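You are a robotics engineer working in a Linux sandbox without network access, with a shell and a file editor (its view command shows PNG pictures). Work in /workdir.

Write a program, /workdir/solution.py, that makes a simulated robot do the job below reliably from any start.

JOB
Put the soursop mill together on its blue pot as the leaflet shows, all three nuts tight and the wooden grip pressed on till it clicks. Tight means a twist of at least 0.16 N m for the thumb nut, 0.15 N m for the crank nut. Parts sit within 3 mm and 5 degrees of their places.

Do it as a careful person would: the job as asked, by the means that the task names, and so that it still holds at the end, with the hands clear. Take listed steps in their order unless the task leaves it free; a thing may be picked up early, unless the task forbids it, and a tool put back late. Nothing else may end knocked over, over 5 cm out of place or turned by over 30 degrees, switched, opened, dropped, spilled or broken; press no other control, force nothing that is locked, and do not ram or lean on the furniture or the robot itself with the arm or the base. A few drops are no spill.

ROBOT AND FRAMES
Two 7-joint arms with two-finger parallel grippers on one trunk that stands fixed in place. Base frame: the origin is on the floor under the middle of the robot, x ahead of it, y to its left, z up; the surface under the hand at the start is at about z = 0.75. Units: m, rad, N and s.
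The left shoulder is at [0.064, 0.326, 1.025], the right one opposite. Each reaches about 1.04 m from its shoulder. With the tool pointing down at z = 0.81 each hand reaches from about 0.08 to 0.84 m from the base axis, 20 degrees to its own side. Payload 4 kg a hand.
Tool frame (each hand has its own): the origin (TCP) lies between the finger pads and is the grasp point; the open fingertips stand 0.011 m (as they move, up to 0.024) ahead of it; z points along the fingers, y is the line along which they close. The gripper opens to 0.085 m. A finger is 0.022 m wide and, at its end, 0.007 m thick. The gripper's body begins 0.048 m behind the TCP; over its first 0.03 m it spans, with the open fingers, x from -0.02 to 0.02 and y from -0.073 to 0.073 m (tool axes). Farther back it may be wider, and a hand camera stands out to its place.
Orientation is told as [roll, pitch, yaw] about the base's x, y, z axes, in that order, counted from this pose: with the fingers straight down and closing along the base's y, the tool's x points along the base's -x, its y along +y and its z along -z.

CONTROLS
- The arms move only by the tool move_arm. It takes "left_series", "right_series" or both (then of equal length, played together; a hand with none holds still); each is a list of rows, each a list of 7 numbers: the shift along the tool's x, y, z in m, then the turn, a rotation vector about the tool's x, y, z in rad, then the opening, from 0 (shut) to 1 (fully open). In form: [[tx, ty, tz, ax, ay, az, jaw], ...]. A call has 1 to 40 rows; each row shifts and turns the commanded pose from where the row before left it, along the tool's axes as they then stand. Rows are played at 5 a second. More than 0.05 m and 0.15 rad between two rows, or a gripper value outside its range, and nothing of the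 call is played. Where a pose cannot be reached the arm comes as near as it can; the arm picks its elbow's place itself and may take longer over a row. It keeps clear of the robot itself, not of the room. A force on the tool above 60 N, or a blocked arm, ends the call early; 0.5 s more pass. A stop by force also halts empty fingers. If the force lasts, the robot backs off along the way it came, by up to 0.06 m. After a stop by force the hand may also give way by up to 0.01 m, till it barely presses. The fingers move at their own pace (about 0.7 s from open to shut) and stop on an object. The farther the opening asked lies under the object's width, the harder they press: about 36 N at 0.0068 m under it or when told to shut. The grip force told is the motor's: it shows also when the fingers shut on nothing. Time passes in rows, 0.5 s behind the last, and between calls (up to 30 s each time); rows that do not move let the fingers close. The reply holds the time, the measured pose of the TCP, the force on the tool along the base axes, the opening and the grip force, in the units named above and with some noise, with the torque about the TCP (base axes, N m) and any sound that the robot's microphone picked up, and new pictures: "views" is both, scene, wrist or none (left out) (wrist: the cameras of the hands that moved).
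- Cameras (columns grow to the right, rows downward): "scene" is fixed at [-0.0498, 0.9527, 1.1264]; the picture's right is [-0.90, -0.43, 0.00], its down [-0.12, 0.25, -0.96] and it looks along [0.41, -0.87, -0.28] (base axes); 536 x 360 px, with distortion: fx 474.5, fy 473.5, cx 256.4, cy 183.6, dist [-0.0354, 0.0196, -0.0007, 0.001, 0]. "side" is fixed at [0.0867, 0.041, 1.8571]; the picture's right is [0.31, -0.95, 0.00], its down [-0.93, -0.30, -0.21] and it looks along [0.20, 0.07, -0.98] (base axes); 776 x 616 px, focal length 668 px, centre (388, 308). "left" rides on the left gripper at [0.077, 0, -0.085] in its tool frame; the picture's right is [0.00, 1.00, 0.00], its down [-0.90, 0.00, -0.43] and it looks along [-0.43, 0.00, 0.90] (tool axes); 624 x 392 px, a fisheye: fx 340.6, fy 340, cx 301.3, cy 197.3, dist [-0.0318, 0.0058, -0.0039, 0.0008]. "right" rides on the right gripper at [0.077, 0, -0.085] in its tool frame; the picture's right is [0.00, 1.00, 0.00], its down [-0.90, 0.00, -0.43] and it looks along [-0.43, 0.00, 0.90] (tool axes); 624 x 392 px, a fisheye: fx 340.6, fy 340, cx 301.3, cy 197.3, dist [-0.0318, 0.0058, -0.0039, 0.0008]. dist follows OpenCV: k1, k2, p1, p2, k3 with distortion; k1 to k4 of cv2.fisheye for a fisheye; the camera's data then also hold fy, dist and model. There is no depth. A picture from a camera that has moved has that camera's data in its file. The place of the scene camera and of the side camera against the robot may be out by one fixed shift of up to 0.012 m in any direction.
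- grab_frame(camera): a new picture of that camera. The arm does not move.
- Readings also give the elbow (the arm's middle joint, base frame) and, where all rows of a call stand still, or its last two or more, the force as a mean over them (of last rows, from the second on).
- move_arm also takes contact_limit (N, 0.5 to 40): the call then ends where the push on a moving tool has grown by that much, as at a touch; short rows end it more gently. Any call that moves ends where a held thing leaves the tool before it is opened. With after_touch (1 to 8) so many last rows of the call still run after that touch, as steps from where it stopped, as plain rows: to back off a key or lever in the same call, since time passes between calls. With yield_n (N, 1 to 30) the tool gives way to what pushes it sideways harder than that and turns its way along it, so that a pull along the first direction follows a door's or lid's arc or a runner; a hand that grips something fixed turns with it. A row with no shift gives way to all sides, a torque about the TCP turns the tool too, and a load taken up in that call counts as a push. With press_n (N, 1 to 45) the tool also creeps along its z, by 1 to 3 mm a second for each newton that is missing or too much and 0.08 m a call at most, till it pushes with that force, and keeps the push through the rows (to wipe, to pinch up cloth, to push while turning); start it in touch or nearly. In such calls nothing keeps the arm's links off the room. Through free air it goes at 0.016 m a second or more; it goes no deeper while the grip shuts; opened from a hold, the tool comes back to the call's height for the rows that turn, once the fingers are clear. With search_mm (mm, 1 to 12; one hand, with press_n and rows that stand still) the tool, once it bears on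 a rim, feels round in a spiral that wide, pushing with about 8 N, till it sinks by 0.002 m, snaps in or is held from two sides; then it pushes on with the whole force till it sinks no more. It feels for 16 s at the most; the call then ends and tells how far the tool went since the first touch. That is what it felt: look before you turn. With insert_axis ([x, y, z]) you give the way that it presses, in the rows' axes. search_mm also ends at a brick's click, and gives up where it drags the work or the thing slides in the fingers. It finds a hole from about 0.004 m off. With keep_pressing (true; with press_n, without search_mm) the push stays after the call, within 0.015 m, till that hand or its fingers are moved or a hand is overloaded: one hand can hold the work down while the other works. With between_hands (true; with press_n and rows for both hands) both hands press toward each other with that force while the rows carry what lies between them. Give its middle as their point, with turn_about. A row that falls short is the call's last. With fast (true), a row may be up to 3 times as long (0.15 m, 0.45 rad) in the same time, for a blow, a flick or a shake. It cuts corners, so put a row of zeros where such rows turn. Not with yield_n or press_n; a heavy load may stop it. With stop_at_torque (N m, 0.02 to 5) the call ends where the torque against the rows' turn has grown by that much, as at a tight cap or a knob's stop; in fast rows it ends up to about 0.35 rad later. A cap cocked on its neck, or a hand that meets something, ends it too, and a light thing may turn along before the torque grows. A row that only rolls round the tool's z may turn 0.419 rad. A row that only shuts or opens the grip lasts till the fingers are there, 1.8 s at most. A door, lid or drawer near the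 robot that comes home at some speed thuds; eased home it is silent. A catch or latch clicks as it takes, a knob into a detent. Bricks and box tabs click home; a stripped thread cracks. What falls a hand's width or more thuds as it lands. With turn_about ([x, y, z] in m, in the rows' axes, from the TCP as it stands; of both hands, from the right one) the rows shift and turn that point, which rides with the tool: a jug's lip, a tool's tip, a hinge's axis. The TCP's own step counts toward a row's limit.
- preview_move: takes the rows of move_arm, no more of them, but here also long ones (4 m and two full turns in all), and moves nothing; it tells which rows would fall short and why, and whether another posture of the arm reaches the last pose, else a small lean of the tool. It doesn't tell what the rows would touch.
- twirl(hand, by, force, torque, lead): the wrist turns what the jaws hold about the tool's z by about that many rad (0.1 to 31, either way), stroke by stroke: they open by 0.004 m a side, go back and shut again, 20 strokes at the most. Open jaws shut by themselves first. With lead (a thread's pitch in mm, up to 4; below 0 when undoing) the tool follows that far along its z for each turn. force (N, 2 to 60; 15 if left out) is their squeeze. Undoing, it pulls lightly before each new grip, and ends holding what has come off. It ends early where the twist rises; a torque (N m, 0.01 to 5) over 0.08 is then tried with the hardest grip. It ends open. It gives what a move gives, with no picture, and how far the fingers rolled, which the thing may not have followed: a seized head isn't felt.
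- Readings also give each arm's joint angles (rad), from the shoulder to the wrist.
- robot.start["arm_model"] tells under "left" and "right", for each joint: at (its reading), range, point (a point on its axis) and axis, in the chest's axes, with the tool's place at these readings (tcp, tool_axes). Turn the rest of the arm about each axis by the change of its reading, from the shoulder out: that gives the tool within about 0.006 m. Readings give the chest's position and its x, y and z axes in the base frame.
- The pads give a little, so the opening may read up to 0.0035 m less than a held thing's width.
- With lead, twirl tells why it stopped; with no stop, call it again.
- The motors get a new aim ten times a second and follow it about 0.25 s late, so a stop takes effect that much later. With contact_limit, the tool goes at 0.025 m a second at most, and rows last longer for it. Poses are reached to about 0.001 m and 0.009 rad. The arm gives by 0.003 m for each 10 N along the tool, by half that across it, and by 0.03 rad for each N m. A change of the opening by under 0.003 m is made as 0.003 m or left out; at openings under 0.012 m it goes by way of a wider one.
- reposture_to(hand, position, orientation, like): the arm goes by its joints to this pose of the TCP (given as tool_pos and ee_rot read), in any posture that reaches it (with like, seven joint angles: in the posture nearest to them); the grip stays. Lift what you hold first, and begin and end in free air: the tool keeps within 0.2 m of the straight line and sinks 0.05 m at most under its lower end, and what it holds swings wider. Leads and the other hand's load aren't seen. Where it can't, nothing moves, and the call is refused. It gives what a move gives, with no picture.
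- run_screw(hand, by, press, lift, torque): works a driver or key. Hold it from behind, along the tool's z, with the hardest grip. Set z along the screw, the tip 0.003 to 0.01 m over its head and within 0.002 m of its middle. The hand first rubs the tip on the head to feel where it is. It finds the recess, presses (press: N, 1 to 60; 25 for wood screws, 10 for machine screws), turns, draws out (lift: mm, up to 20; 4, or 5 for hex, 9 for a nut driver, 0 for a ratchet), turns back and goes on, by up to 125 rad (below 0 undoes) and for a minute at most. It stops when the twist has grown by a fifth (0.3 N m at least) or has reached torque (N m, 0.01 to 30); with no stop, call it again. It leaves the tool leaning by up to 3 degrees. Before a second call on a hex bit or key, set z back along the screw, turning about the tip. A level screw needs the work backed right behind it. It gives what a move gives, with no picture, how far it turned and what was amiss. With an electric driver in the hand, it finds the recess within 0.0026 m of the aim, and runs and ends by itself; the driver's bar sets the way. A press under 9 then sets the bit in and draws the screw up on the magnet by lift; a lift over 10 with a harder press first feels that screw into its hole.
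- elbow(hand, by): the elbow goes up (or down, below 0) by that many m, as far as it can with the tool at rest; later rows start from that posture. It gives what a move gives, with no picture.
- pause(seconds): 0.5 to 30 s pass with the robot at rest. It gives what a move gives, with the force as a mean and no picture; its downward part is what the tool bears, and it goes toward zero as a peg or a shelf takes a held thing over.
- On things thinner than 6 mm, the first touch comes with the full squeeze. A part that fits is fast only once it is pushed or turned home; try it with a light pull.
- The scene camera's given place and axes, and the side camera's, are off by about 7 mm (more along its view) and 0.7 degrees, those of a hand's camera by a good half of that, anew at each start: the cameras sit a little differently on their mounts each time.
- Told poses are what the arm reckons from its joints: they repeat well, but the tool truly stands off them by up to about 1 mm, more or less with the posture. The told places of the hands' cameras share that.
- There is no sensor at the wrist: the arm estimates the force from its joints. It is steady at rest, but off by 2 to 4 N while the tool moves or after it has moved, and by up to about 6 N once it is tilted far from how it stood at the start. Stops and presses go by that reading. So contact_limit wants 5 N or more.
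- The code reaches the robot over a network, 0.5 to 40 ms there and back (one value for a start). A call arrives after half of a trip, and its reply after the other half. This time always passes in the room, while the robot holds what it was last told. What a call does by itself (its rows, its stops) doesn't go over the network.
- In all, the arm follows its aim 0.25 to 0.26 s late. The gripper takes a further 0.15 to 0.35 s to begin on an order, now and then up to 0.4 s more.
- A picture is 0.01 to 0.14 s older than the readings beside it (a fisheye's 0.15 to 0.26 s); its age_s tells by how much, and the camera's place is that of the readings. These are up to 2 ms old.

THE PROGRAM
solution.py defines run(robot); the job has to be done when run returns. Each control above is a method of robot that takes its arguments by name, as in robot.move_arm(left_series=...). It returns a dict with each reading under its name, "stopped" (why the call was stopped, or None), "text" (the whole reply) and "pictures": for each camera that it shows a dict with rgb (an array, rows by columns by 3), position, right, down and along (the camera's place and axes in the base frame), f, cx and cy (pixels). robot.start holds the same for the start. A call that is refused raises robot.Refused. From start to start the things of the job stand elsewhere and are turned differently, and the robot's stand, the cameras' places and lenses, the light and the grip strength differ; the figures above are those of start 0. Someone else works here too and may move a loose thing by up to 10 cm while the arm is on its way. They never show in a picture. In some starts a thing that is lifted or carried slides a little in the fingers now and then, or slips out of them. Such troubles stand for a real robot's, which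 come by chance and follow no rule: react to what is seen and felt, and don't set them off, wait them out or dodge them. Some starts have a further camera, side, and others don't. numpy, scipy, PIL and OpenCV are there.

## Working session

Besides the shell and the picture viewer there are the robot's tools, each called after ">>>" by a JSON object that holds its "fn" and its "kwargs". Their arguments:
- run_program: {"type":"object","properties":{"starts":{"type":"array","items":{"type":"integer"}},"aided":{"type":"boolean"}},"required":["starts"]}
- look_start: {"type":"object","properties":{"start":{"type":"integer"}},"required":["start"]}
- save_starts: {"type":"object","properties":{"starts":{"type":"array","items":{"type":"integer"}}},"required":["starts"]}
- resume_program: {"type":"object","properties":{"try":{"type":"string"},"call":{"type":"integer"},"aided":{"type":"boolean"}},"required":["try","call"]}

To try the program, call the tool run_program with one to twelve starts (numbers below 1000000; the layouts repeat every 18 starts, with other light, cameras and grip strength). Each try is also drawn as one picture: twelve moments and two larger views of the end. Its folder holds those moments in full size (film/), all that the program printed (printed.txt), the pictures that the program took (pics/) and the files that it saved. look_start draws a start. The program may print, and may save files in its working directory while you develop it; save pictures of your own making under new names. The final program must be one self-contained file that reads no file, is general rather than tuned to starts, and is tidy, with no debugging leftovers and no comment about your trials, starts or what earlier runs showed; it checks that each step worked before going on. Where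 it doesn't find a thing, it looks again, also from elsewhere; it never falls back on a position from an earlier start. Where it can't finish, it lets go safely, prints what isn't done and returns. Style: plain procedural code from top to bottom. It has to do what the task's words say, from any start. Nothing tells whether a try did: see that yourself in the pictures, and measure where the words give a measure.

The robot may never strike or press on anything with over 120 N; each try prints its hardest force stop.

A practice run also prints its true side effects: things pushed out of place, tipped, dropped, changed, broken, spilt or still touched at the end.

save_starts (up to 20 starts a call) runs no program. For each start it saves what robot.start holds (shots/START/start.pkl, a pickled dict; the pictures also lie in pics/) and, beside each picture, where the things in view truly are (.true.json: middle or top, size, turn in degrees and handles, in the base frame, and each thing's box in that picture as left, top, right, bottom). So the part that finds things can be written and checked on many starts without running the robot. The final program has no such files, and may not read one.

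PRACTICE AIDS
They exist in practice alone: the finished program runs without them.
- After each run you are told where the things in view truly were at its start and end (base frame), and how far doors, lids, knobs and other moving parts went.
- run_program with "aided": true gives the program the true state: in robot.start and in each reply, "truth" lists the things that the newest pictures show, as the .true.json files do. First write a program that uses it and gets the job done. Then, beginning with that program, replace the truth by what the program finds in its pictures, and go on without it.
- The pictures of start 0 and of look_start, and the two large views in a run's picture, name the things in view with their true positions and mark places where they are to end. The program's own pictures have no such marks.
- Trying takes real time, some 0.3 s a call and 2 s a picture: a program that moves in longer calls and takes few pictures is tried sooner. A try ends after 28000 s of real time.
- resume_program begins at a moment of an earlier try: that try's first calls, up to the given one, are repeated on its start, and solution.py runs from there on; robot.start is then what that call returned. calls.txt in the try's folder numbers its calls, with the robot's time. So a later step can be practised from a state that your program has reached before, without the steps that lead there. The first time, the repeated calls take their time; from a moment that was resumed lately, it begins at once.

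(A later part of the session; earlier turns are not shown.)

```bash
cd /workdir && cat src/a_head.py src/c_parts.py src/f_arm.py
```

```text
"""Assemble the soursop mill on its blue pot, in the order of the leaflet.

Parts are found with the hand cameras: colour and outline give a first guess, then the edges of a
3-D model are fitted to several views. A pose is a 4 x 4 matrix; units are m, rad, N and s.
"""
from types import SimpleNamespace

import cv2
import numpy as np
from scipy import ndimage
from scipy.spatial import cKDTree
from scipy.spatial.transform import Rotation

MM = 0.001
TABLE = 0.750
BOARD = 0.758
RAILS = 0.768
UP = np.array([0.0, 0.0, 1.0])
HANDS = ("left", "right")
BOARDS = ("left board", "right board")

S = SimpleNamespace()  # the robot, its last readings and what is known of the room


class Trouble(Exception):
    """A step did not work."""


# ---------------------------------------------------------------- poses

def unit(v):
    v = np.asarray(v, float)
    return v / (np.linalg.norm(v, axis=-1, keepdims=True) + 1e-12)


def wrap(angle, period=2 * np.pi):
    return (angle + period / 2) % period - period / 2


def heading(angle):
    return np.array([np.cos(angle), np.sin(angle), 0.0])


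def azimuth(v):
    return np.arctan2(v[1], v[0])


def pose(position=(0, 0, 0), turn=(0, 0, 0)):
    """A pose from a position and a rotation vector or matrix."""
    T = np.eye(4)
    turn = np.array(turn, float)
    T[:3, :3] = turn if turn.ndim == 2 else cv2.Rodrigues(turn)[0]
    T[:3, 3] = position
    return T


def inv(T):
    return pose(-T[:3, :3].T @ T[:3, 3], T[:3, :3].T)


def apply(T, points):
    return np.asarray(points) @ T[:3, :3].T + T[:3, 3]


def turn_of(T):
    return Rotation.from_matrix(T[:3, :3]).as_rotvec()


def shifted(T, by):
    return pose(T[:3, 3] + by, T[:3, :3])


def turned(T, turn, about):
    """T turned about a point of the base frame."""
    return pose(about, turn) @ pose(-np.asarray(about)) @ T


def tilt(T):
    return np.arccos(np.clip(T[2, 2], -1, 1))


def levelled(T, to=0.0):
    """T with its z axis set upright, or to this tilt, by the shortest turn."""
    return turned(T, unit(np.cross(T[:3, 2], UP) + 1e-7 * T[:3, 0]) * (tilt(T) - to), T[:3, 3])


def spun(T, angle):
    """T turned about its own z axis."""
    return T @ pose(turn=UP * angle)


def gap(A, B):
    return np.linalg.norm(A[:3, 3] - B[:3, 3])


# ---------------------------------------------------------------- the parts, upright, with the origin under their middle

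def ring(r, z, x=0.0):
    """The mouth of a hole in a flat face."""
    return lathe([(r, z + 0.02), (0, z + 0.02)], x, sides=32)


def paddle(start):
    a, z = np.radians(start + np.linspace(0, 108.7, 13)), np.linspace(0, 21.8, 13)
    return loft([np.c_[r * np.cos(a), r * np.sin(a), z + up] for r, up in ((9, 0), (46, 0), (46, 2), (9, 2), (9, 0))],
                closed=False)


RIM = lathe(arc(77.2, 67.7, 2.35, -90, 270, 17), sides=72)
SHAFT = [lathe([(0, 3), (3.5, 3), (3.5, 14.6), (10, 14.6), (10, 24.5), (5, 24.5), (5, 79.7), (0, 79.7)], sides=24),
         box(-3.45, 3.45, -3.45, 3.45, 79.7, 91.2), lathe([(3, 91.2), (3, 101), (2, 102), (0, 102)], sides=16)]
STUD, PIN = 0.0899, 0.0555
EARS = [skin for x in (-1, 1) for skin in (
    box(91.2 * x - 11.1, 91.2 * x + 11.1, -11.5, 11.5, 61.2, 65.2),
    lathe([(2.9, 65.2), (2.9, 82), (2.4, 82.5), (0, 82.5)], x * STUD / MM, sides=16))]

PARTS = {
    "rim": shape(RIM),
    "ears": shape(*EARS),
    "stud": shape(lathe([(2.9, 0), (2.9, 10.5), (2.4, 11), (0, 11)], sides=24)),
    "shaft": shape(*SHAFT),
    "pot": shape(RIM, lathe([(0, 0), (77.5, 0), (77.5, 66), (75.5, 66), (75.5, 3), (0, 3)], sides=48)),
    "hopper": shape(*EARS, lathe([(43.8, 0), (55, 0), (55, 13), (71, 13), (74, 20), (83.6, 20), (83.6, 21.5), (58.3, 21.5),
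                                  (81.7, 65.5), (78.5, 65.5), (52.5, 14), (52.5, 3), (43.8, 3), (43.8, 0)], sides=64)),
    "leaflet": shape(loft([[(x, y, z) for y in np.linspace(210, -210, 15)]
                           for x, z in [*np.linspace((-97, 1), (56, 265), 14), (96, 0)]], closed=False)),
    "left board": shape(loft([[(x, y, 8) for y in np.linspace(134, -134, 6)] for x in np.linspace(-154, 154, 6)], closed=False)),
    "stands": shape(lathe([(8, 8), (8, 29), (4, 29), (4, 8)], 85, -70, 16), lathe([(4, 8), (4, 17.5), (0, 17.5)], -40, -30, 16),
                    box(-60, -20, 84, 92, 8, 18), box(-60, -20, 46, 54, 8, 18),
                    box(-135, -85, 56, 64, 8, 18), box(-135, -85, -64, -56, 8, 18)),
    "sieve": shape(lathe([(0, 0), (51, 0), (51, 3), (8, 3)], sides=48), ring(45.8, 3),
                   telling(lathe([(8, 3), (8, 19), (5.2, 19), (3.9, 17.5), (3.9, 6), (0, 6)], sides=24))),
    "rotor": shape(paddle(0), paddle(180), *SHAFT),
    "spring": shape(lathe([(6.8, 0), (8.4, 0), (8.4, 21.5), (6.8, 21.5), (6.8, 0)], sides=24)),
    "bush": shape(lathe([(5.7, 0), (11.2, 0), (11.2, 9.1), (5.7, 9.1), (5.7, 0)])),
    "bar": shape(box(-102.6, 102.6, -11.85, 11.85, 0, 6), ring(5.8, 6), ring(3.7, 6, 89.9), ring(3.7, 6, -89.9)),
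    "first thumb nut": shape(lathe([(3.4, 0), (7, 0), (7, 5.5), (12.5, 5.5), (12.5, 16), (3.4, 16), (3.4, 0)])),
    "crank": shape(prism(arc(57.5, 0, 9.8, -90, 90, 13) + arc(-7.1, 6.2, 3.6, 90, 180, 5) + arc(-7.1, -6.2, 3.6, 180, 270, 5),
                         0, 12), telling(box(-3.9, 3.9, -3.9, 3.9, 12, 12.02)), box(-3.9, 3.9, -3.9, 3.9, -0.02, 0),
                   telling(lathe([(4, 12), (4, 28.5), (2.5, 30), (0, 30)], PIN / MM, sides=20))),
    "crank nut": shape(lathe([(0, 9), (3.4, 9), (3.4, 0), (7.5, 0), (7.5, 5.3), (14.6, 5.3, 1.8), (14.6, 12.6, 1.8),
                              (13, 16, 1.8), (0, 18)], sides=48, lobes=6)),
    "grip": shape(lathe([(0, 5), (4, 5), (4, 0), (9.7, 0), (10.7, 1), (10.7, 20), (13.4, 28.8), (12.9, 36.9), (5.7, 41.7),
                         (0, 42)])),
}
PARTS["second thumb nut"], PARTS["right board"] = PARTS["first thumb nut"], PARTS["left board"]


SEATS = {  # in the leaflet's order: the hand that mounts a part, what it sits on, and where on that (mm)
    "hopper": ("left", "pot", (0, 0, 50)),
    "sieve": ("left", "hopper", (0, 0, 3.5)),
    "rotor": ("right", "sieve", (0, 0, 6)),
    "spring": ("right", "rotor", (0, 0, 24.5)),
    "bush": ("right", "rotor", (0, 0, 46)),
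    "bar": ("right", "hopper", (0, 0, 65.3)),
    "first thumb nut": ("left", "hopper", (STUD / MM, 0, 71.4)),
    "second thumb nut": ("left", "hopper", (-STUD / MM, 0, 71.4)),
    "crank": ("right", "rotor", (0, 0, 79.7)),
    "crank nut": ("right", "crank", (0, 0, 12)),
    "grip": ("right", "crank", (PIN / MM, 0, 12)),
}


# ---------------------------------------------------------------- arms

DOWN = pose(turn=(0, np.pi, 0))
OPEN = 0.085
WRIST = 0.3094
CAMERA_SLANT = 0.4448
CAMERA = pose([0.0769, 0, -0.0844], (0, -CAMERA_SLANT, 0)) @ pose(turn=UP * np.pi / 2)


def note(reply):
    S.now.update(reply)
    S.clicked |= any(sound in str(reply.get("heard")) for sound in ("snap", "click"))
    return reply


def reading(hand, name):
    return np.array(S.now[f"{hand}_{name}"], float)


def lose_aim(hand):
    """After a call that moves the hand by its own lights, its pose has to stand in for its aim."""
    S.aim[hand], S.samples[hand] = tool(hand), 0


def tool(hand):
    """The measured pose of the TCP."""
    turn = Rotation.from_euler("xyz", reading(hand, "ee_rot")).as_matrix()
    return pose(reading(hand, "tool_pos"), turn @ DOWN[:3, :3])


def down_at(position, yaw=np.pi):
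    return pose(position, UP * yaw) @ DOWN


HOME = {"left": down_at([0.36, 0.5, 1.15]), "right": down_at([0.36, -0.36, 1.15])}
EASY = np.array([0.2, 0.0, 1.2])  # a part is easy to stand up when its top points here


def other(hand):
    return HANDS[hand == "left"]


def width_of(hand):
    return float(reading(hand, "grip_width"))


def reach_of_tips(width):
    """How far the fingertips stand ahead of the TCP at this opening."""
    return np.sqrt(0.05715 ** 2 - (width / 2 - 0.0049) ** 2) - 0.0321


def forward(hand, joints):
    """The tool's pose, and a point and the direction of each joint's axis."""
    model = S.arms[hand]
    R, t = np.eye(3), np.zeros(3)
    points, axes = [], []
    for axis, point, change in zip(model["axis"], model["point"], joints - model["at"]):
        points.append(R @ point + t)
        axes.append(R @ axis)
        R = R @ cv2.Rodrigues(axis * change)[0]
        t = points[-1] - R @ point
    chest = np.array(S.now["chest position"])
    return pose(R @ model["tcp"] + t + chest, R @ model["tool_axes"].T), np.array(points) + chest, np.array(axes)


def solve_joints(hand, goal, joints, free=np.ones(7)):
    """The joint angles that reach the goal with the least change, or None."""
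    for _ in range(20):
        T, points, axes = forward(hand, joints)
        error = np.r_[goal[:3, 3] - T[:3, 3], 0.3 * turn_of(goal @ inv(T))]
        if np.abs(error).max() < 2e-4:
            return joints
        J = np.c_[np.cross(axes, T[:3, 3] - points), 0.3 * axes].T * free
        step = J.T @ np.linalg.solve(J @ J.T + 2e-5 * np.eye(6), error)
        joints = joints + step * min(1.0, 0.6 / np.abs(step).max())
    return None


def links(points):
    """Points along the arm, given those of its joints."""
    return np.vstack([np.linspace(points[1], points[3], 8), np.linspace(points[3], points[5], 6), points[6]])


def allowed(hand, joints, margin=0.08):
    """Within the joints' ranges, with the elbow high, and the links off the wall, the trunk and the resting arm."""
    low, high = S.arms[hand]["range"].T
    if joints is None or (joints < low + margin).any() or (joints > high - margin).any():
        return False
    points = forward(hand, joints)[1]
    return (points[3:, 1].min() > S.wall + 0.075 and points[3:6, 2].min() > TABLE + 0.15 and points[5, 0] > 0.15
            and np.linalg.norm(links(points)[:, None] - S.resting[other(hand)], axis=2).min() > 0.09 + margin)


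def shoulder(hand):
    return S.arms[hand]["point"][1] + S.now["chest position"]


def in_reach(hand, T):
    return 0.25 < np.linalg.norm(apply(T, -UP * WRIST) - shoulder(hand)) < 0.7325


def posture(hand, goal):
    """(strain, joints) of an easy elbow-up posture for the goal, or None."""
    if not in_reach(hand, goal):
        return None
    wrist = apply(goal, -UP * WRIST) - shoulder(hand)
    best = None
    for swivel in (0.0, 0.5, -0.5, 1.0, -1.0):
        if best and best[0] < abs(swivel) + 0.3:
            break
        seed = np.array([azimuth(wrist) * S.arms[hand]["axis"][0, 2], 0.6, swivel, 1.4, 0.0, 1.1, 0.0])
        seed[6] = -turn_of(inv(forward(hand, seed)[0]) @ goal)[2]
        found = solve_joints(hand, goal, seed, np.array([1, 1, 0, 1, 1, 1, 1]))
        if found is None:
            continue
        for joints in (wrap(found), wrap(found * [1, 1, 1, 1, 1, -1, 1] + [0, 0, 0, 0, np.pi, 0, np.pi])):
            strain = (abs(swivel) + 0.5 * abs(joints[4]) + 4 * max(0, 0.35 - abs(joints[5]))
                      + 2 * max(0, abs(joints[6]) - 2.4) + 2 * max(0, 0.45 - joints[3]))
            if allowed(hand, joints) and (best is None or strain < best[0]):
                best = (strain, joints)
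    return best


def between(A, B, count):
    """Even steps from A (left out) to B."""
    turn = turn_of(B @ inv(A))
    return [shifted(turned(A, turn * s, A[:3, 3]), (B[:3, 3] - A[:3, 3]) * s) for s in np.arange(1, count + 1) / count]


def step_count(A, B, shift=0.04, turn=0.13):
    return int(max(1, np.ceil(gap(A, B) / shift), np.ceil(np.linalg.norm(turn_of(inv(A) @ B)) / turn)))


def follow(hand, joints, goal):
    """The joints at the end of a straight move to the goal, or None if the arm cannot keep to it."""
    start = forward(hand, joints)[0]
    for T in between(start, goal, step_count(start, goal, 0.06, 0.3)):
        joints = solve_joints(hand, T, joints)
        if not allowed(hand, joints, 0.04):
            return None
    return joints


# ---------------------------------------------------------------- keeping clear

def hand_boxes(width):
    """Boxes (low corner, high corner) around the half of the hand with y > 0, in the tool's frame."""
    y, tip = width / 2 / MM, reach_of_tips(width) / MM
    return MM * np.array([
        [[-11, y, tip - 38], [11, y + 7.5, tip]],
        [[-11, y, tip - 38], [11, y + 14, tip - 10]],
        [[-19, y, tip - 55], [19, y + 28, tip - 32]],
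        [[-20, y * 0.8, -70], [20, max(y + 33, 54), tip - 52]],
        [[-20, 0, -100], [20, 64 + y / 4.5, -48]],
        [[-44, 0, -320], [44, 44, -70]],
        [[55, 0, -125], [100, 20, -66]],
        [[0, 0, -180], [95, 50, -120]]])


def hand_points(width, count=2):
    """A lattice of points in each of the hand's boxes, on both of its sides."""
    shares = np.indices([count] * 3).reshape(3, -1).T / (count - 1)
    low, high = hand_boxes(width).transpose(1, 0, 2)[:, :, None]
    half = low + shares * (high - low)
    return np.stack([half, half * [1, -1, 1]], 1)


def floor_under(points, margin=0.002):
    """The height of the table, or of a board that is taken as wider by the margin, under each point."""
    height = np.full(len(points), TABLE)
    for name in BOARDS:
        if name in S.places:
            height[(np.abs(apply(inv(S.places[name]), points)[:, :2]) < np.add([0.154, 0.134], margin)).all(1)] = BOARD
    return height


def obstacles(*left_out):
    """Points on all the things whose places are known."""
    clouds = [apply(T, PARTS[name].cloud) for name, T in S.places.items() if name not in left_out + BOARDS]
    return np.vstack(clouds + [np.zeros((1, 3))])


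def distance_to_hand(T, width, points):
    local = apply(inv(T), points)
    local = local[(np.abs(local[:, :2]) < 0.15).all(1) & (local[:, 2] < 0.08)]
    local[:, 1] = np.abs(local[:, 1])
    boxes = hand_boxes(width)
    outside = np.maximum(np.maximum(boxes[:, None, 0] - local, local - boxes[:, None, 1]), 0)
    return np.sqrt((outside ** 2).sum(2).min(initial=0.05 ** 2))


def clearance(T, width, points):
    """The least distance from the hand at T to the points, the wall and the table."""
    outer = apply(T, hand_points(width).reshape(-1, 3))
    return min(distance_to_hand(T, width, points), outer[:, 1].min() - S.wall, (outer[:, 2] - floor_under(outer)).min())


def way_is_clear(hand, poses, margin=0.012):
    """Whether the hand, with what it holds, keeps off everything at each of the poses."""
    points = np.r_[obstacles(), apply(tool(other(hand)), hand_points(width_of(other(hand)), 5).reshape(-1, 3))]
    for T in poses:
        if clearance(T, width_of(hand), points) < margin:
            return False
        if S.held[hand]:
            load = apply(T @ S.held[hand].pose, PARTS[S.held[hand].name].cloud)
            near = points[(np.abs(points - load.mean(0)) < np.ptp(load, axis=0) + 0.03).all(1)]
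            if load[:, 2].min() < BOARD + margin or len(near) and cKDTree(near).query(load[::3])[0].min() < margin:
                return False
    return True


# ---------------------------------------------------------------- moving

def check_load(hand):
    """Make sure that what the hand has taken is still between its fingers."""
    load = S.held[hand]
    if load and (width_of(hand) < max(0.5 * load.width, 0.001) or "left the tool" in (S.now["stopped"] or "")):
        S.held[hand] = None
        raise Trouble(f"the {load.name} slipped out of the fingers")


def play(hand, poses, **options):
    """Take the hand through the poses, one row each. Returns why it was stopped, or None."""
    for first in range(0, len(poses), 40):
        rows = []
        for T in poses[first:first + 40]:
            step = inv(S.aim[hand]) @ T
            rows.append([*map(float, step[:3, 3]), *map(float, turn_of(step)), float(S.opening[hand] / OPEN)])
            S.aim[hand] = T
        reply = note(S.robot.move_arm(**{hand + "_series": rows}, views="none", **options))
        if reply["stopped"] or "press_n" in options or "yield_n" in options:
            lose_aim(hand)
        check_load(hand)
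        if reply["stopped"]:
            return reply["stopped"]
    return None


def move(hand, goal, step=0.04, **options):
    """A straight move, with a short last row, which the arm follows most exactly. Returns why it was stopped."""
    start = S.aim[hand]
    count, fine = step_count(start, goal, step), step_count(start, goal, 0.004, 0.04)
    poses = between(start, goal, count)
    if fine > 2 * count:
        poses.insert(-1, between(start, goal, fine)[-2])
    return play(hand, poses, **options)


def rest(seconds=0.5):
    note(S.robot.pause(seconds=seconds))


def glide(hand, goal, step=0.04):
    """A straight move through free air, ending at rest. The readings refine the aim, which is not told."""
    stopped = move(hand, goal, step)
    if stopped:
        raise Trouble(f"the {hand} hand met something: {stopped}")
    rest()
    S.samples[hand] = min(S.samples[hand] + 1, 4)
    S.aim[hand] = between(goal, tool(hand), S.samples[hand])[0]
    if gap(goal, tool(hand)) > 0.005:
        S.aim[hand] = tool(hand)
        raise Trouble(f"the {hand} hand fell short of {goal[:3, 3].round(3)}")


def set_opening(hand, width):
    """Open or shut the fingers; returns the width that they come to."""
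    S.opening[hand] = float(np.clip(width, 0, OPEN))
    play(hand, [S.aim[hand]] * 3)
    return width_of(hand)


def prepare(hand, width):
    """Set the opening of the empty hand, after rising as far as the fingers need for that."""
    here, points = tool(hand), obstacles()
    rise = next((up for up in (0, 0.02, 0.04, 0.07) if clearance(shifted(here, UP * up), width, points) > 0.012), 0.1)
    if rise:
        glide(hand, shifted(S.aim[hand], UP * rise))
    set_opening(hand, width)


def swing(hand, goal, first, last, splits=2):
    """Go to the goal by the joints, from the first posture to the last; in halves where the arm refuses the whole."""
    angles = Rotation.from_matrix(goal[:3, :3] @ DOWN[:3, :3]).as_euler("xyz")
    try:
        reply = note(S.robot.reposture_to(hand=hand, position=goal[:3, 3].tolist(), orientation=angles.tolist(),
                                          like=last.tolist()))
    except S.robot.Refused:
        middle = (first + last) / 2
        return (splits > 0 and swing(hand, forward(hand, middle)[0], first, middle, splits - 1)
                and swing(hand, goal, middle, last, splits - 1))
    lose_aim(hand)
    check_load(hand)
    if reply["stopped"]:
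        raise Trouble(f"the {hand} arm met something: {reply['stopped']}")
    return True


def joint_way(first, last):
    return np.linspace(first, last, int(np.abs(last - first).max() / 0.06) + 3)[1:-1]


def travel(hand, goal):
    """Go to the goal in an easy posture, rising on the way as far as is needed; False if there is no clear way."""
    start, here = tool(hand), reading(hand, "joint angles")
    last = posture(hand, goal)
    if last is None:
        return False
    straight = follow(hand, here, goal) if step_count(start, goal) < 15 or gap(start, goal) < 0.1 else None
    if (straight is not None and np.abs(straight - last[1]).max() < 0.5
            and way_is_clear(hand, between(start, goal, 2 * step_count(start, goal))[:-1])):
        glide(hand, goal)
        return True
    for height in min(start[2, 3], goal[2, 3]) + np.array([0, 0.03, 0.06, 0.1, 0.14, 0.19, 0.25]):
        raised, over = (shifted(T, UP * max(0, height - T[2, 3])) for T in (start, goal))
        first, second = follow(hand, here, raised), follow(hand, last[1], over)
        if gap(start, raised) < MM:
            first = here
        if first is None or second is None:
            continue
        if not way_is_clear(hand, [forward(hand, joints)[0] for joints in joint_way(first, second)] + between(goal, over, 4)):
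            continue
        if gap(start, raised) > MM:
            glide(hand, raised)
        if swing(hand, over, first, second):
            glide(hand, goal) if gap(goal, over) > MM else rest()
            return True
        start, here = tool(hand), reading(hand, "joint angles")
    return False


def detour(hand, goal):
    """Swing to some posture, found by trial, from which the way to the goal is clear; False if there is none."""
    here, last = reading(hand, "joint angles"), posture(hand, goal)
    for spread in np.linspace(0.05, 0.6, 400 if last else 0):
        via = here + (last[1] - here) * S.chance.uniform(0, 1, 7) + S.chance.normal(0, spread, 7)
        way = np.r_[joint_way(here, via), joint_way(via, last[1])]
        if (all(allowed(hand, joints, 0.02) for joints in [via, *way[len(way) // 4::3]])
                and way_is_clear(hand, (forward(hand, joints)[0] for joints in way[:-3]), 0.008)
                and swing(hand, forward(hand, via)[0], here, via)):
            return True
        here = reading(hand, "joint angles")
    return False


def go(hand, goal):
    """Travel to the goal, by a detour or by way of the hand's resting place if need be."""
    if not (travel(hand, goal) or detour(hand, goal) and travel(hand, goal)
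            or (travel(hand, HOME[hand]) or detour(hand, HOME[hand])) and travel(hand, goal)):
        raise Trouble(f"no clear way for the {hand} hand to {goal[:3, 3].round(3)}")


def park(hand):
    if gap(tool(hand), HOME[hand]) > 0.02:
        go(hand, HOME[hand])


def begin(robot):
    S.robot, S.now = robot, dict(robot.start)
    S.arms = {hand: {key: np.array(value, float) for key, value in robot.start["arm_model"][hand].items()}
              for hand in HANDS}
    S.aim = {hand: tool(hand) for hand in HANDS}
    S.samples = {hand: 0 for hand in HANDS}
    S.opening = {hand: OPEN for hand in HANDS}
    S.held = {hand: None for hand in HANDS}
    S.mount = {hand: np.eye(4) for hand in HANDS}
    S.places, S.mounted, S.fast, S.wrong, S.wall = {}, [], [], [], -0.49
    S.before, S.troubled, S.clicked = None, False, False
    S.searches, S.chance = dict.fromkeys(SEATS, 0), np.random.default_rng(0)
    S.resting = {hand: np.zeros((1, 3)) for hand in HANDS}
    S.resting = {hand: links(forward(hand, posture(hand, HOME[hand])[1])[1]) for hand in HANDS}
```

```bash
cd /workdir && for r in 028 032 033; do echo == $r; sh tmp/st.sh $r | cut -c1-220; done; cat tmp/st.sh; cat tmp/x6.py
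```

```text
== 028
[514 1058s] STATE {by: 15, torque: 0.1} rolled 195 STOP [405, 133] rotor 80/t4 crank 80/t4/z904 off 0 nut-rotor 108 [406, 137, 911] FL [-0.4 -1.5  5.8]
[518 1072s] STATE {by: 1.0, torque: 0.28, force: 40} rolled 11 STOP [405, 133] rotor 79/t4 crank 79/t4/z904 off 0 nut-rotor 105 [405, 137, 911] FL [-1.4 -2.2  5.1]
[523 1078s] STATE regripped [405, 133] rotor 79/t3 crank 79/t3/z904 off 0 nut-rotor 105 [405, 137, 911] FL [-1.4 -2.9  0.2]
[527 1093s] STATE {by: 1.0, torque: 0.28, force: 40} rolled 17 STOP [405, 133] rotor 72/t3 crank 79/t3/z904 off 7 nut-rotor 104 [405, 136, 911] FL [-0.2 -3.8  0.1]
[532 1099s] STATE regripped [405, 133] rotor 72/t3 crank 79/t3/z904 off 7 nut-rotor 104 [405, 136, 911] FL [-0.3 -3.7  0.2]
[537 1104s] STATE back 3 T-0.07 [405, 133] rotor 73/t3 crank 79/t3/z904 off 6 nut-rotor 106 [405, 136, 911] FL [-0.3 -3.9  0. ]
[540 1105s] STATE back 6 T-0.18 [405, 133] rotor 73/t3 crank 79/t3/z904 off 6 nut-rotor 109 [405, 136, 911] FL [-0.3 -3.6  0.1]
[543 1107s] STATE back 9 T-0.02 [405, 133] rotor 74/t3 crank 79/t3/z904 off 5 nut-rotor 112 [405, 136, 911] FL [-0.6 -3.7  0.1]
[546 1109s] STATE back 12 T-0.10 [405, 133] rotor 74/t3 crank 79/t3/z904 off 5 nut-rotor 114 [405, 136, 911] FL [-0.6 -3.9  0.2]
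[553 1117s] STATE regripped [405, 133] rotor 75/t3 crank 79/t3/z904 off 4 nut-rotor 114 [405, 136, 911] FL [-0.4 -3.8  0.1]
[560 1125s] STATE stroke 20 press None tq 0.2 did 13 F[-1.3 -0.7  2.3] stopped in row 5 (right hand): the torqu [405, 133] rotor 72/t3 crank 79/t3/z904 off 7 nut-rotor 106 [405, 136, 911] FL [-1.3 -3.
[567 1133s] STATE stroke 20 press None tq 0.28 did 20 F[-3.3 -0.4  4.2]  [405, 133] rotor 72/t3 crank 79/t3/z904 off 7 nut-rotor 104 [405, 136, 911] FL [-1.  -2.8 -0.1]
[572 1138s] STATE freed [405, 133] rotor 72/t3 crank 79/t3/z904 off 7 nut-rotor 104 [405, 136, 911] FL [-1.  -3.9  0. ]
== 032
[205 558s] STATE start tool -33 hopper -141 nut 46 nut- z880 F [-1.6 -1.4  0.2]
[208 561s] STATE shut tool -33 hopper -141 nut 46 nut- z880 F [-1.2 -1.2  0.6]
[211 563s] STATE turn 4 tool -36 hopper -143 nut 43 nut- z880 F [ 0.1 -4.1  0.2]
[214 565s] STATE turn 4 tool -40 hopper -145 nut 41 nut- z880 F [ 0.1 -4.5 -0.7]
[217 567s] STATE turn 4 tool -44 hopper -146 nut 41 nut- z880 F [ 0.  -2.2 -0.2]
[220 569s] STATE turn 4 tool -48 hopper -146 nut 40 nut- z880 F [-1.  -3.8 -0.6]
[223 571s] STATE turn 4 tool -52 hopper -147 nut 40 nut- z880 F [ 1.2 -0.8 -1.1]
[226 573s] STATE turn -4 tool -49 hopper -145 nut 42 nut- z880 F [-1.8  1.8  0.6]
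[229 575s] STATE turn -4 tool -45 hopper -144 nut 42 nut- z880 F [-0.1 -1.2 -1.4]
[232 577s] STATE turn -4 tool -41 hopper -144 nut 43 nut- z880 F [ 0.3  1.  -0.9]
[235 579s] STATE turn -4 tool -37 hopper -143 nut 43 nut- z880 F [-0.5 -1.8 -1. ]
[238 581s] STATE turn -4 tool -32 hopper -143 nut 43 nut- z880 F [-1.6 -2.2  0.2]
[241 583s] STATE open tool -32 hopper -143 nut 43 nut- z880 F [-0.8 -1.7  0.3]
== 033
[514 1051s] STATE {by: 15, torque: 0.1} rolled 200 STOP [405, 133] rotor 78/t4 crank 80/t4/z904 off 2 nut-rotor 114 [406, 137, 911] FL [-1.2 -1.2  4.2]
[519 1057s] STATE regripped [405, 133] rotor 77/t3 crank 79/t3/z904 off 2 nut-rotor 114 [406, 136, 911] FL [-0.5 -2.8  0. ]
[522 1060s] STATE shut [405, 133] rotor 77/t3 crank 79/t3/z904 off 2 nut-rotor 114 [406, 136, 911] FL [-0.5 -3.1 -0.3]
[525 1062s] STATE turn 5 tool 122 [405, 133] rotor 77/t3 crank 79/t3/z904 off 2 nut-rotor 110 [406, 136, 911] FL [-0.5 -3.3  0. ]
[528 1064s] STATE turn 5 tool 117 [405, 133] rotor 77/t3 crank 79/t3/z904 off 2 nut-rotor 108 [405, 137, 911] FL [-0.9 -2.6  0.2]
[531 1066s] STATE turn 5 tool 112 [405, 133] rotor 77/t3 crank 79/t3/z904 off 2 nut-rotor 105 [406, 137, 911] FL [ 0.2 -3.1 -0.2]
[534 1068s] STATE turn 5 tool 108 [405, 133] rotor 77/t3 crank 79/t3/z904 off 2 nut-rotor 104 [405, 137, 911] FL [ 1.  -2.5  0.6]
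[537 1070s] STATE turn 5 tool 103 [405, 133] rotor 76/t3 crank 78/t3/z904 off 2 nut-rotor 105 [405, 137, 911] FL [ 0.9 -1.8  0. ]
[540 1072s] STATE turn 5 tool 97 [405, 133] rotor 76/t3 crank 78/t3/z904 off 2 nut-rotor 105 [405, 137, 911] FL [ 1.2 -2.3  0.2]
[543 1074s] STATE turn 5 tool 92 [405, 133] rotor 76/t3 crank 78/t3/z904 off 2 nut-rotor 105 [405, 137, 911] FL [ 1.  -2.1  0. ]
[546 1076s] STATE turn -5 tool 97 [405, 133] rotor 77/t3 crank 79/t3/z904 off 2 nut-rotor 108 [406, 137, 911] FL [-1.4 -2.7  0.5]
[549 1078s] STATE turn -5 tool 102 [405, 133] rotor 77/t3 crank 79/t3/z904 off 2 nut-rotor 113 [406, 137, 911] FL [-1.3 -2.5  0.7]
[552 1080s] STATE turn -5 tool 107 [405, 133] rotor 77/t3 crank 79/t3/z904 off 2 nut-rotor 118 [406, 137, 911] FL [-2.5 -3.6  1.8]
[555 1082s] STATE turn -5 tool 112 [405, 133] rotor 77/t3 crank 79/t3/z904 off 2 nut-rotor 123 [406, 137, 911] FL [-2.6 -3.2  1.6]
[558 1084s] STATE open [405, 133] rotor 77/t3 crank 79/t3/z904 off 2 nut-rotor 123 [406, 137, 911] FL [-2.3 -3.1  1.2]
[563 1089s] STATE freed [405, 133] rotor 77/t3 crank 79/t3/z904 off 2 nut-rotor 123 [406, 137, 911] FL [-1.5 -4.7 -0.1]
grep -E "STATE|heard|Error|Trouble" runs/$1*/log.txt | sed "s/the twist at the wrist rose to/STOP/; s/hop -*[0-9]*//; s/'//g" | cut -c1-200
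START=int(os.getcwd().split('start')[-1]) if 'start' in os.getcwd() else 0
def tstate(tag,h='left'):
    look(h); hp=[x for x in D.truth if x['name']=='mill hopper'][0]; n=max([x for x in D.truth if x['name']=='thumb nut'],key=lambda x:x['centre'][2])
    log('STATE',tag,f"tool {np.degrees(azimuth(-tool(h)[:3,0])):.0f} hopper {hp['yaw']:.0f} nut {n['yaw']:.0f} nut-hop {(n['yaw']-hp['yaw'])%360:.0f} z{n['centre'][2]*1000:.0f} F",reading(h,'wrist_force'))
def step(h,deg):
    play(h,[spun(S.aim[h],a) for a in np.linspace(0,np.radians(deg),int(abs(deg)/4)+2)[1:]]); rest()
def run(robot):
    if '031' in open('/workdir/tmp/which').read():
        restore(Proxy(robot),'031_start49/cp_end.pkl'); h='left'; lose_aim(h); tstate('start')
        set_opening(h,0); rest(); tstate('shut')
        for d in (4,4,4,4,4,-4,-4,-4,-4,-4): step(h,d); tstate(f'turn {d}')
        set_opening(h,0.04); rest(); tstate('open')
    elif START==49:
        restore(Proxy(robot),'020_start49/cp_near.pkl'); h='right'
        tw(by=15,torque=0.1); regrip()
        set_opening(h,0); rest(); state('shut')
        for d in (5,5,5,5,5,5,5,-5,-5,-5,-5): step(h,d); state(f'turn {d} tool {np.degrees(azimuth(-tool(h)[:3,0])):.0f}')
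        set_opening(h,0.042); rest(); state('open')
        let_go('left',0.016); state('freed')
```

```bash
cd /workdir && cat src/g_look.py src/i_grasp.py
```

```text
# ---------------------------------------------------------------- looking

def mask_fingers(view, width):
    """Mark the pixels that the hand's own fingers hide."""
    for points in hand_points(width, 3)[:5].reshape(10, -1, 3):
        pixels = np.round(project(view, apply(view.tool, points))).astype(np.int32)
        cv2.fillConvexPoly(view.usable, cv2.convexHull(pixels), 0)
    view.usable[view.rgb.max(2) == 0] = 0
    view.usable = cv2.erode(view.usable, np.ones((5, 5), np.uint8), borderValue=0)


def without(view, things):
    """The view without the pixels that show these (name, pose)s."""
    covered = np.zeros_like(view.usable)
    for name, T in things:
        part = PARTS[name]
        front = ((apply(inv(T), view.pose[:3, 3]) - part.triangles[:, 0]) * part.normals).sum(1) > 0
        for triangle in np.round(project(view, apply(T, part.triangles[front]))).astype(np.int32):
            cv2.fillConvexPoly(covered, triangle, 1)
    return SimpleNamespace(**{**vars(view), "usable": view.usable * (1 - cv2.dilate(covered, np.ones((5, 5))))})


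def painted_out(views, *kept):
    """The views without the known things, save those named."""
    return [without(view, [thing for thing in S.places.items() if thing[0] not in kept + BOARDS]) for view in views]


def look(hand):
    """A view through the camera of the hand, which has to be at rest."""
    view = make_view(S.robot.grab_frame(camera=hand)["pictures"][hand], tool(hand), S.mount[hand])
    mask_fingers(view, width_of(hand))
    return view


def aimed_at(target, yaw, slant, distance):
    """The tool pose at which the camera looks at the target, at this slant from the vertical."""
    T = down_at((0, 0, 0), yaw) @ pose(turn=(0, CAMERA_SLANT - slant, 0))
    camera = T @ CAMERA
    return shifted(T, target - camera[:3, 2] * distance - camera[:3, 3])


def look_at(hand, target, viewpoints, distance):
    """Views of the target from as near each (yaw, slant) as the arm and the room allow."""
    changes = sorted(((a, b, c) for a in (0, 0.35, -0.35, 0.7, -0.7) for b in (0, 0.2, -0.2, 0.4, -0.4)
                      for c in (0, 0.025, 0.05, 0.09)), key=lambda x: abs(x[0]) + 1.5 * abs(x[1]) + 9 * x[2])
    views = []
    for yaw, slant in viewpoints:
        for turn, lean, farther in changes:
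            T = aimed_at(target, yaw + turn, slant + lean, distance + farther)
            if way_is_clear(hand, [T], 0.015) and travel(hand, T):
                views.append(look(hand))
                break
    return views


def circle(hand, target, distance):
    """Views from three sides with the hand upright over the target, so that the camera's errors cancel."""
    park(other(hand))
    if S.opening[hand] < 0.07:
        prepare(hand, OPEN)
    yaws = np.pi + np.array([-1.5, 0, 1.5]) * np.sign(tool(hand)[1, 0] or 1) * -1
    return look_at(hand, target, [(yaw, CAMERA_SLANT) for yaw in yaws], distance)


def survey(hand, again=0):
    """Views of the hand's half of the table from above; each time again, from other places."""
    park(other(hand))
    side, views = 1 if hand == "left" else -1, []
    for x, y in ((0.36, 0.36), (0.58, 0.36), (0.58, 0.18), (0.56, 0.0), (0.36, 0.12)):
        target = [x, 0.05 + side * y, TABLE] + heading(2.4 * again) * [0.02, 0.06, 0] * (again > 0)
        if travel(hand, aimed_at(target, np.pi, 0.15, 0.39)):
            views.append(look(hand))
    return views


def calibrate(hand, overviews):
    """Measure how the camera sits on the hand, by the pot's rim; returns whether the views agree."""
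    park(other(hand))
    tour = np.radians([(90, 5), (90, 40), (180, 30), (270, 40), (270, 5)])
    views = look_at(hand, apply(S.places["pot"], UP * 0.068), tour, 0.2)
    S.places["pot"], S.mount[hand] = fit_mount(hand, S.places["pot"], views)
    for view in overviews:
        view.pose = view.tool @ CAMERA @ S.mount[hand]
    agreeing = [view for view in overviews if match("rim", S.places["pot"], [view], spread=3) > 0.3]
    S.places["pot"], S.mount[hand] = fit_mount(hand, S.places["pot"], views + agreeing)
    for view in overviews:
        view.pose = view.tool @ CAMERA @ S.mount[hand]
    return len(views) >= 3 and min(match("rim", S.places["pot"], [view]) for view in views) > 0.35


# ---------------------------------------------------------------- taking and letting go

def grasps(width, z, depths, x=0.0, spins=range(0, 360, 15), leans=range(0, 91, 15), radius=0.0, slant=0.0, cost=0.0):
    """Ways to close the fingers on a point of a part (mm, degrees), with the tips a depth beyond it."""
    found = []
    for spin in np.radians(spins):
        point = pose([x * MM, 0, z * MM], UP * spin) @ pose([0, radius * MM, 0], [-np.radians(slant), 0, 0]) @ DOWN
        for lean in np.radians(sorted({*leans, *-np.array(leans)})):
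            for depth in depths:
                G = point @ pose(turn=(0, lean, 0)) @ pose(UP * (depth * MM - reach_of_tips(width * MM)))
                found.append(SimpleNamespace(pose=G, width=width * MM, cost=cost + 0.1 * (depths[0] - depth)))
    return found


GRASPS = {
    "hopper": grasps(3.5, 55, [10], leans=[0], radius=74.5, slant=26.8),
    "sieve": grasps(16, 12, [6.5, 3], leans=[0, 15]),
    "rotor": grasps(10, 70, [12]),
    "spring": grasps(17.8, 11, [4, 1.5, -0.5]),
    "bush": grasps(22.4, 4.5, [3, 1.5, -1]),
    "bar": grasps(23.7, 3, [2.5, 1.2], spins=[0, 180], leans=[0, 15]),
    "first thumb nut": grasps(25, 10.7, [5.5, 3.5, 1]),
    "crank": [grasp for x in (10, 22, 34) for grasp in grasps(20.8, 6, [4.5, 2, 0], x, [0, 180], [0, 15, 30], cost=x / 50)]
    + [grasp for slant in (90, -90) for grasp in grasps(12, 6, [5, 2], 25, [0, 180], [0, 15], slant=slant)]
    + grasps(8, 23, [2, 0.5], PIN / MM, [90, 270], [45, 60], cost=1),
    "crank nut": grasps(28.6, 9, [5, 3, 1]),
    "grip": grasps(26.8, 31, [8, 5, 2]),
}
GRASPS["second thumb nut"] = GRASPS["first thumb nut"]


def backed(T, by):
    return T @ pose(-UP * by)


def opening_for(name, T, grasp, points):
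    """The widest opening, up to 10 mm a side, at which the fingers fit round the part at T, or None."""
    goal = T @ grasp.pose
    if clearance(goal, grasp.width, np.zeros((1, 3))) < 1.0 * MM:
        return None
    own = apply(T, PARTS[name].cloud)
    for room in (0.02, 0.013, 0.008):
        width = min(grasp.width + room, OPEN)
        if all(clearance(backed(goal, by), width, points) > 1.0 * MM
               and distance_to_hand(backed(goal, by), width, np.r_[own, points]) > 2 * MM for by in (0, 0.02, 0.04, 0.07)):
            if distance_to_hand(goal, grasp.width, points) > 2 * MM:
                return width
    return None


def best_goal(hand, name, grasp, width, goals, rise, margin=0.0):
    """Of the (cost, pose) goals for a held part, the one that the hand reaches best; None if there is none."""
    points, best, back = obstacles(name), (np.inf, None), inv(grasp)
    for cost, goal in sorted(((c + 0.3 * abs(azimuth((T @ back)[:3, 0])), T) for c, T in goals), key=lambda g: g[0]):
        T = goal @ back
        if best[0] < cost + 0.3:
            break
        if in_reach(hand, T) and min(clearance(shifted(T, UP * up), width + 0.008, points) for up in (0.002 - margin, 0.02, 0.05)) > margin:
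            high = posture(hand, shifted(T, UP * rise))
            if high and cost + high[0] < best[0] and follow(hand, high[1], T) is not None:
                best = (cost + high[0], goal)
    return best[1]


def plan_pick(hand, name, goals, rise, most_lean):
    """(grasp, opening) by which the hand can take the part and also bring it to one of the goals, or None.

    At the goal the hand may lean by most_lean degrees.
    """
    T, points, best = S.places[name], obstacles(name), None
    options = []
    for grasp in GRASPS[name] if goals else ():
        here, lean = T @ grasp.pose, np.pi - tilt(goals[0][1] @ grasp.pose)
        if lean < np.radians(most_lean + 1) and here[2, 2] < -0.45 and in_reach(hand, here):
            options.append((grasp.cost + 2 * lean + 0.5 * (np.pi - tilt(here)) + 0.15 * abs(azimuth(here[:3, 0])), grasp))
    for cost, grasp in sorted(options, key=lambda option: option[0]):
        if best and best[0] <= cost + 0.1:
            break
        opening = opening_for(name, T, grasp, points)
        high = opening and posture(hand, backed(T @ grasp.pose, 0.06))
        if not high or follow(hand, high[1], T @ grasp.pose) is None:
            continue
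        cost += 0.5 * high[0] + 40 * (grasp.width + 0.02 - opening)
        if (best is None or cost < best[0]) and best_goal(hand, name, inv(grasp.pose), grasp.width, goals, rise, 1.5 * MM) is not None:
            best = (cost, grasp, opening)
    return best and best[1:]


def free_places(name, hands, T):
    """(cost, pose)s, 3 mm up, at which the part can be put down tilted as at T, with room around it, for these hands."""
    part, points = PARTS[name], obstacles(name)
    outline = (part.cloud - part.middle) @ T[:3, :3].T
    radius = np.linalg.norm(outline[:, :2], axis=1).max()
    cells = cells_at(TABLE)[::6, ::6][ndimage.distance_transform_edt(S.table)[::6, ::6] * CELL > radius + 0.03]
    cells[:, 2] = floor_under(cells, radius + 0.012)
    low, tall = (cKDTree(points[(points[:, 2] > z) & (points[:, 2] < 0.95), :2]).query(cells[:, :2])[0] - radius
                 for z in (0, TABLE + 0.055))
    room = np.minimum(np.minimum(low, tall / 2), (cells[:, 1] - S.wall) / 3.5)
    costs = 2 * np.linalg.norm(cells - apply(T, part.middle), axis=1) - 30 * np.minimum(room, 0.065)
    for hand in hands:
        costs += 15 * np.maximum(np.abs(np.linalg.norm(cells[:, :2] - shoulder(hand)[:2], axis=1) - 0.47) - 0.08, 0)
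    costs += 20 * np.maximum(0.42 - cells[:, 0], 0) * (tilt(T) > 0.5)
    costs[(room < 0.02) | (cells[:, 2] != floor_under(cells, -radius - 0.006))] = np.inf
    places = []
    while len(places) < 60 and np.isfinite(costs).any():
        cost, cell = costs.min(), cells[costs.argmin()]
        for spin in np.arange(12) * np.pi / 6:
            place = pose(cell + UP * (0.003 - outline[:, 2].min()), UP * spin) @ pose(turn=T[:3, :3]) @ pose(-part.middle)
            places.append((cost - 2 * place[:2, 2] @ unit(EASY[:2] - cell[:2]), place))
        costs[np.linalg.norm(cells - cell, axis=1) < 0.07] = np.inf
    return places


def seen_in_hand(name, start, view, slides=(0,)):
    """How the view shows the part to sit in the fingers, how well that fits, and how many pixels it is from start."""
    own = SimpleNamespace(**{**vars(view), "pose": inv(view.tool) @ view.pose})
    slack = [0.0005 + 0.003 * abs(view.tool[2, 0]), 0.0005, 0.003, 0.01, 0.05 if PARTS[name].radius > 0.035 else 0.01, 0.01]
    found = [fit(name, shifted(start, UP * slide), [own], slack, (8, 6, 4, 3, 2, 1.5, 1, 1), about=inv(start)[:3, 3])
             for slide in slides]
    seen = max(found, key=lambda T: match(name, T, [own]) + 0.05 * (T is found[0]))
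    here, there = (project(own, apply(T, PARTS[name].cloud)) for T in (seen, start))
    return seen, match(name, seen, [own]), np.linalg.norm(here - there, axis=1).max()


def inspect(hand, view):
    """Allow for a slide of the held part since it was last seen; returns whether it still sits well."""
    load = S.held[hand]
    seen, score, pixels = seen_in_hand(load.name, load.seen, view, (0, 0.004, 0.008))
    if pixels > 4:
        load.pose, load.seen = seen @ inv(load.seen) @ load.pose, seen
    return score > 0.25 and pixels < 25


def take(hand, name, grasp, opening):
    """Close the fingers on the part and lift it."""
    park(other(hand))
    prepare(hand, opening)
    T = S.places[name]
    goal = T @ grasp.pose
    back = next((by for by in (0.04, 0.055, 0.07) if way_is_clear(hand, [backed(goal, by)])), 0.085)
    go(hand, backed(goal, back))
    views = painted_out([look(hand)], name)
    seen = fit(name, T, views, [0.004, 0.004, 0.0002, 0.003, 0.003, 0.01], (6, 4, 3, 2, 1.5, 1))
    if gap(seen, T) > (0.003 if tilt(T) < 1 else 0.005) or match(name, seen, views) < 0.2:
        raise Trouble(f"the {name} is no longer where it was")
    glide(hand, backed(goal, 0.022))
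    if move(hand, goal, 0.004, contact_limit=8) and gap(tool(hand), goal) > 0.0015:
        raise Trouble(f"the fingers met something at the {name}")
    width = set_opening(hand, 0)
    if abs(width - grasp.width) > min(3 * MM, 0.7 * grasp.width):
        raise Trouble(f"the fingers missed the {name}")
    held = inv(tool(hand)) @ S.places.pop(name)
    held[1, 3] = inv(grasp.pose)[1, 3]
    S.held[hand] = SimpleNamespace(name=name, pose=held, width=width, seen=seen_in_hand(name, held, look(hand))[0])
    below = obstacles()
    below = below[np.linalg.norm(below[:, :2] - T[:2, 3], axis=1) < PARTS[name].radius]
    rise = max(0.05, below[:, 2].max(initial=0) - T[2, 3] + 0.02)
    play(hand, [shifted(goal, UP * up) for up in (0.002, 0.005, 0.01, 0.016)])
    glide(hand, shifted(goal, UP * rise), 0.02)


def carrying(hand, T):
    """The tool's pose at which the held part is at T."""
    return T @ inv(S.held[hand].pose)


def lower(hand, goal, step=0.0015, limit=6):
    """Bring the held part down until it bears; returns how far above the goal that is."""
    move(hand, carrying(hand, shifted(goal, -UP * 0.002)), step, contact_limit=limit)
    return (tool(hand) @ S.held[hand].pose)[2, 3] - goal[2, 3]


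def let_go(hand, room=0.01):
    """Open the fingers a little and draw them back."""
    S.held[hand] = None
    set_opening(hand, width_of(hand) + room)
    move(hand, backed(S.aim[hand], 0.01), 0.005)
    move(hand, backed(S.aim[hand], 0.04), 0.02)
    rest()
    if gap(tool(hand), S.aim[hand]) > 0.003:
        lose_aim(hand)


def set_down(hand, places):
    """Put the held part down at one of the free places."""
    load = S.held[hand]
    goal = best_goal(hand, load.name, load.pose, load.width, places, 0.05)
    if goal is None:
        raise Trouble(f"no place to set the {load.name} down")
    go(hand, carrying(hand, shifted(goal, UP * 0.05)))
    inspect(hand, look(hand))
    glide(hand, carrying(hand, shifted(goal, UP * 0.016)), 0.015)
    lower(hand, shifted(goal, -UP * 0.008), 0.002)
    S.places[load.name] = shifted(goal, -UP * 0.003)
    let_go(hand)


def rearrange(hand, name):
    """Stand the part where the hand can take it well, else lay it there, else move a neighbour."""
    for thing in [name] + neighbours(name, 0.04):
        T = S.places[thing]
        attitudes = [T] if thing == "rotor" and tilt(T) < 1 else [levelled(T), levelled(T, min(tilt(T), np.pi / 2))]
        for carrier in (hand, other(hand)):
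            for attitude in attitudes:
                places = free_places(thing, {hand, carrier}, attitude)
                plan = plan_pick(carrier, thing, places, 0.05, 60)
                if plan:
                    take(carrier, thing, *plan)
                    return set_down(carrier, places)
    raise Trouble(f"there is no way to take the {name}")


def fetch(hand, name, goals, rise):
    """Take the part in a way that suits its goals. One that is tipped, hemmed in or too far is put elsewhere first."""
    for _ in range(5):
        locate(hand, name)
        upright = tilt(S.places[name]) < np.radians({"sieve": 25, "rotor": 50, "crank": 12}.get(name, 8))
        if upright and name not in ("sieve", "rotor", "crank"):
            S.places[name] = levelled(S.places[name])
        plan = upright and plan_pick(hand, name, goals, rise, 0 if "nut" in name else 30)
        if plan:
            return take(hand, name, *plan)
        rearrange(hand, name)
    raise Trouble(f"the {name} could not be taken upright")


def stand_up(name):
    """Stand up a round part that lies on its side, before anything sets it rolling; returns whether it stood."""
    if name not in S.places or tilt(S.places[name]) > 1:
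        locate("right", name)
    if tilt(S.places[name]) < 1:
        return True
    rearrange("right", name)
    return False
```

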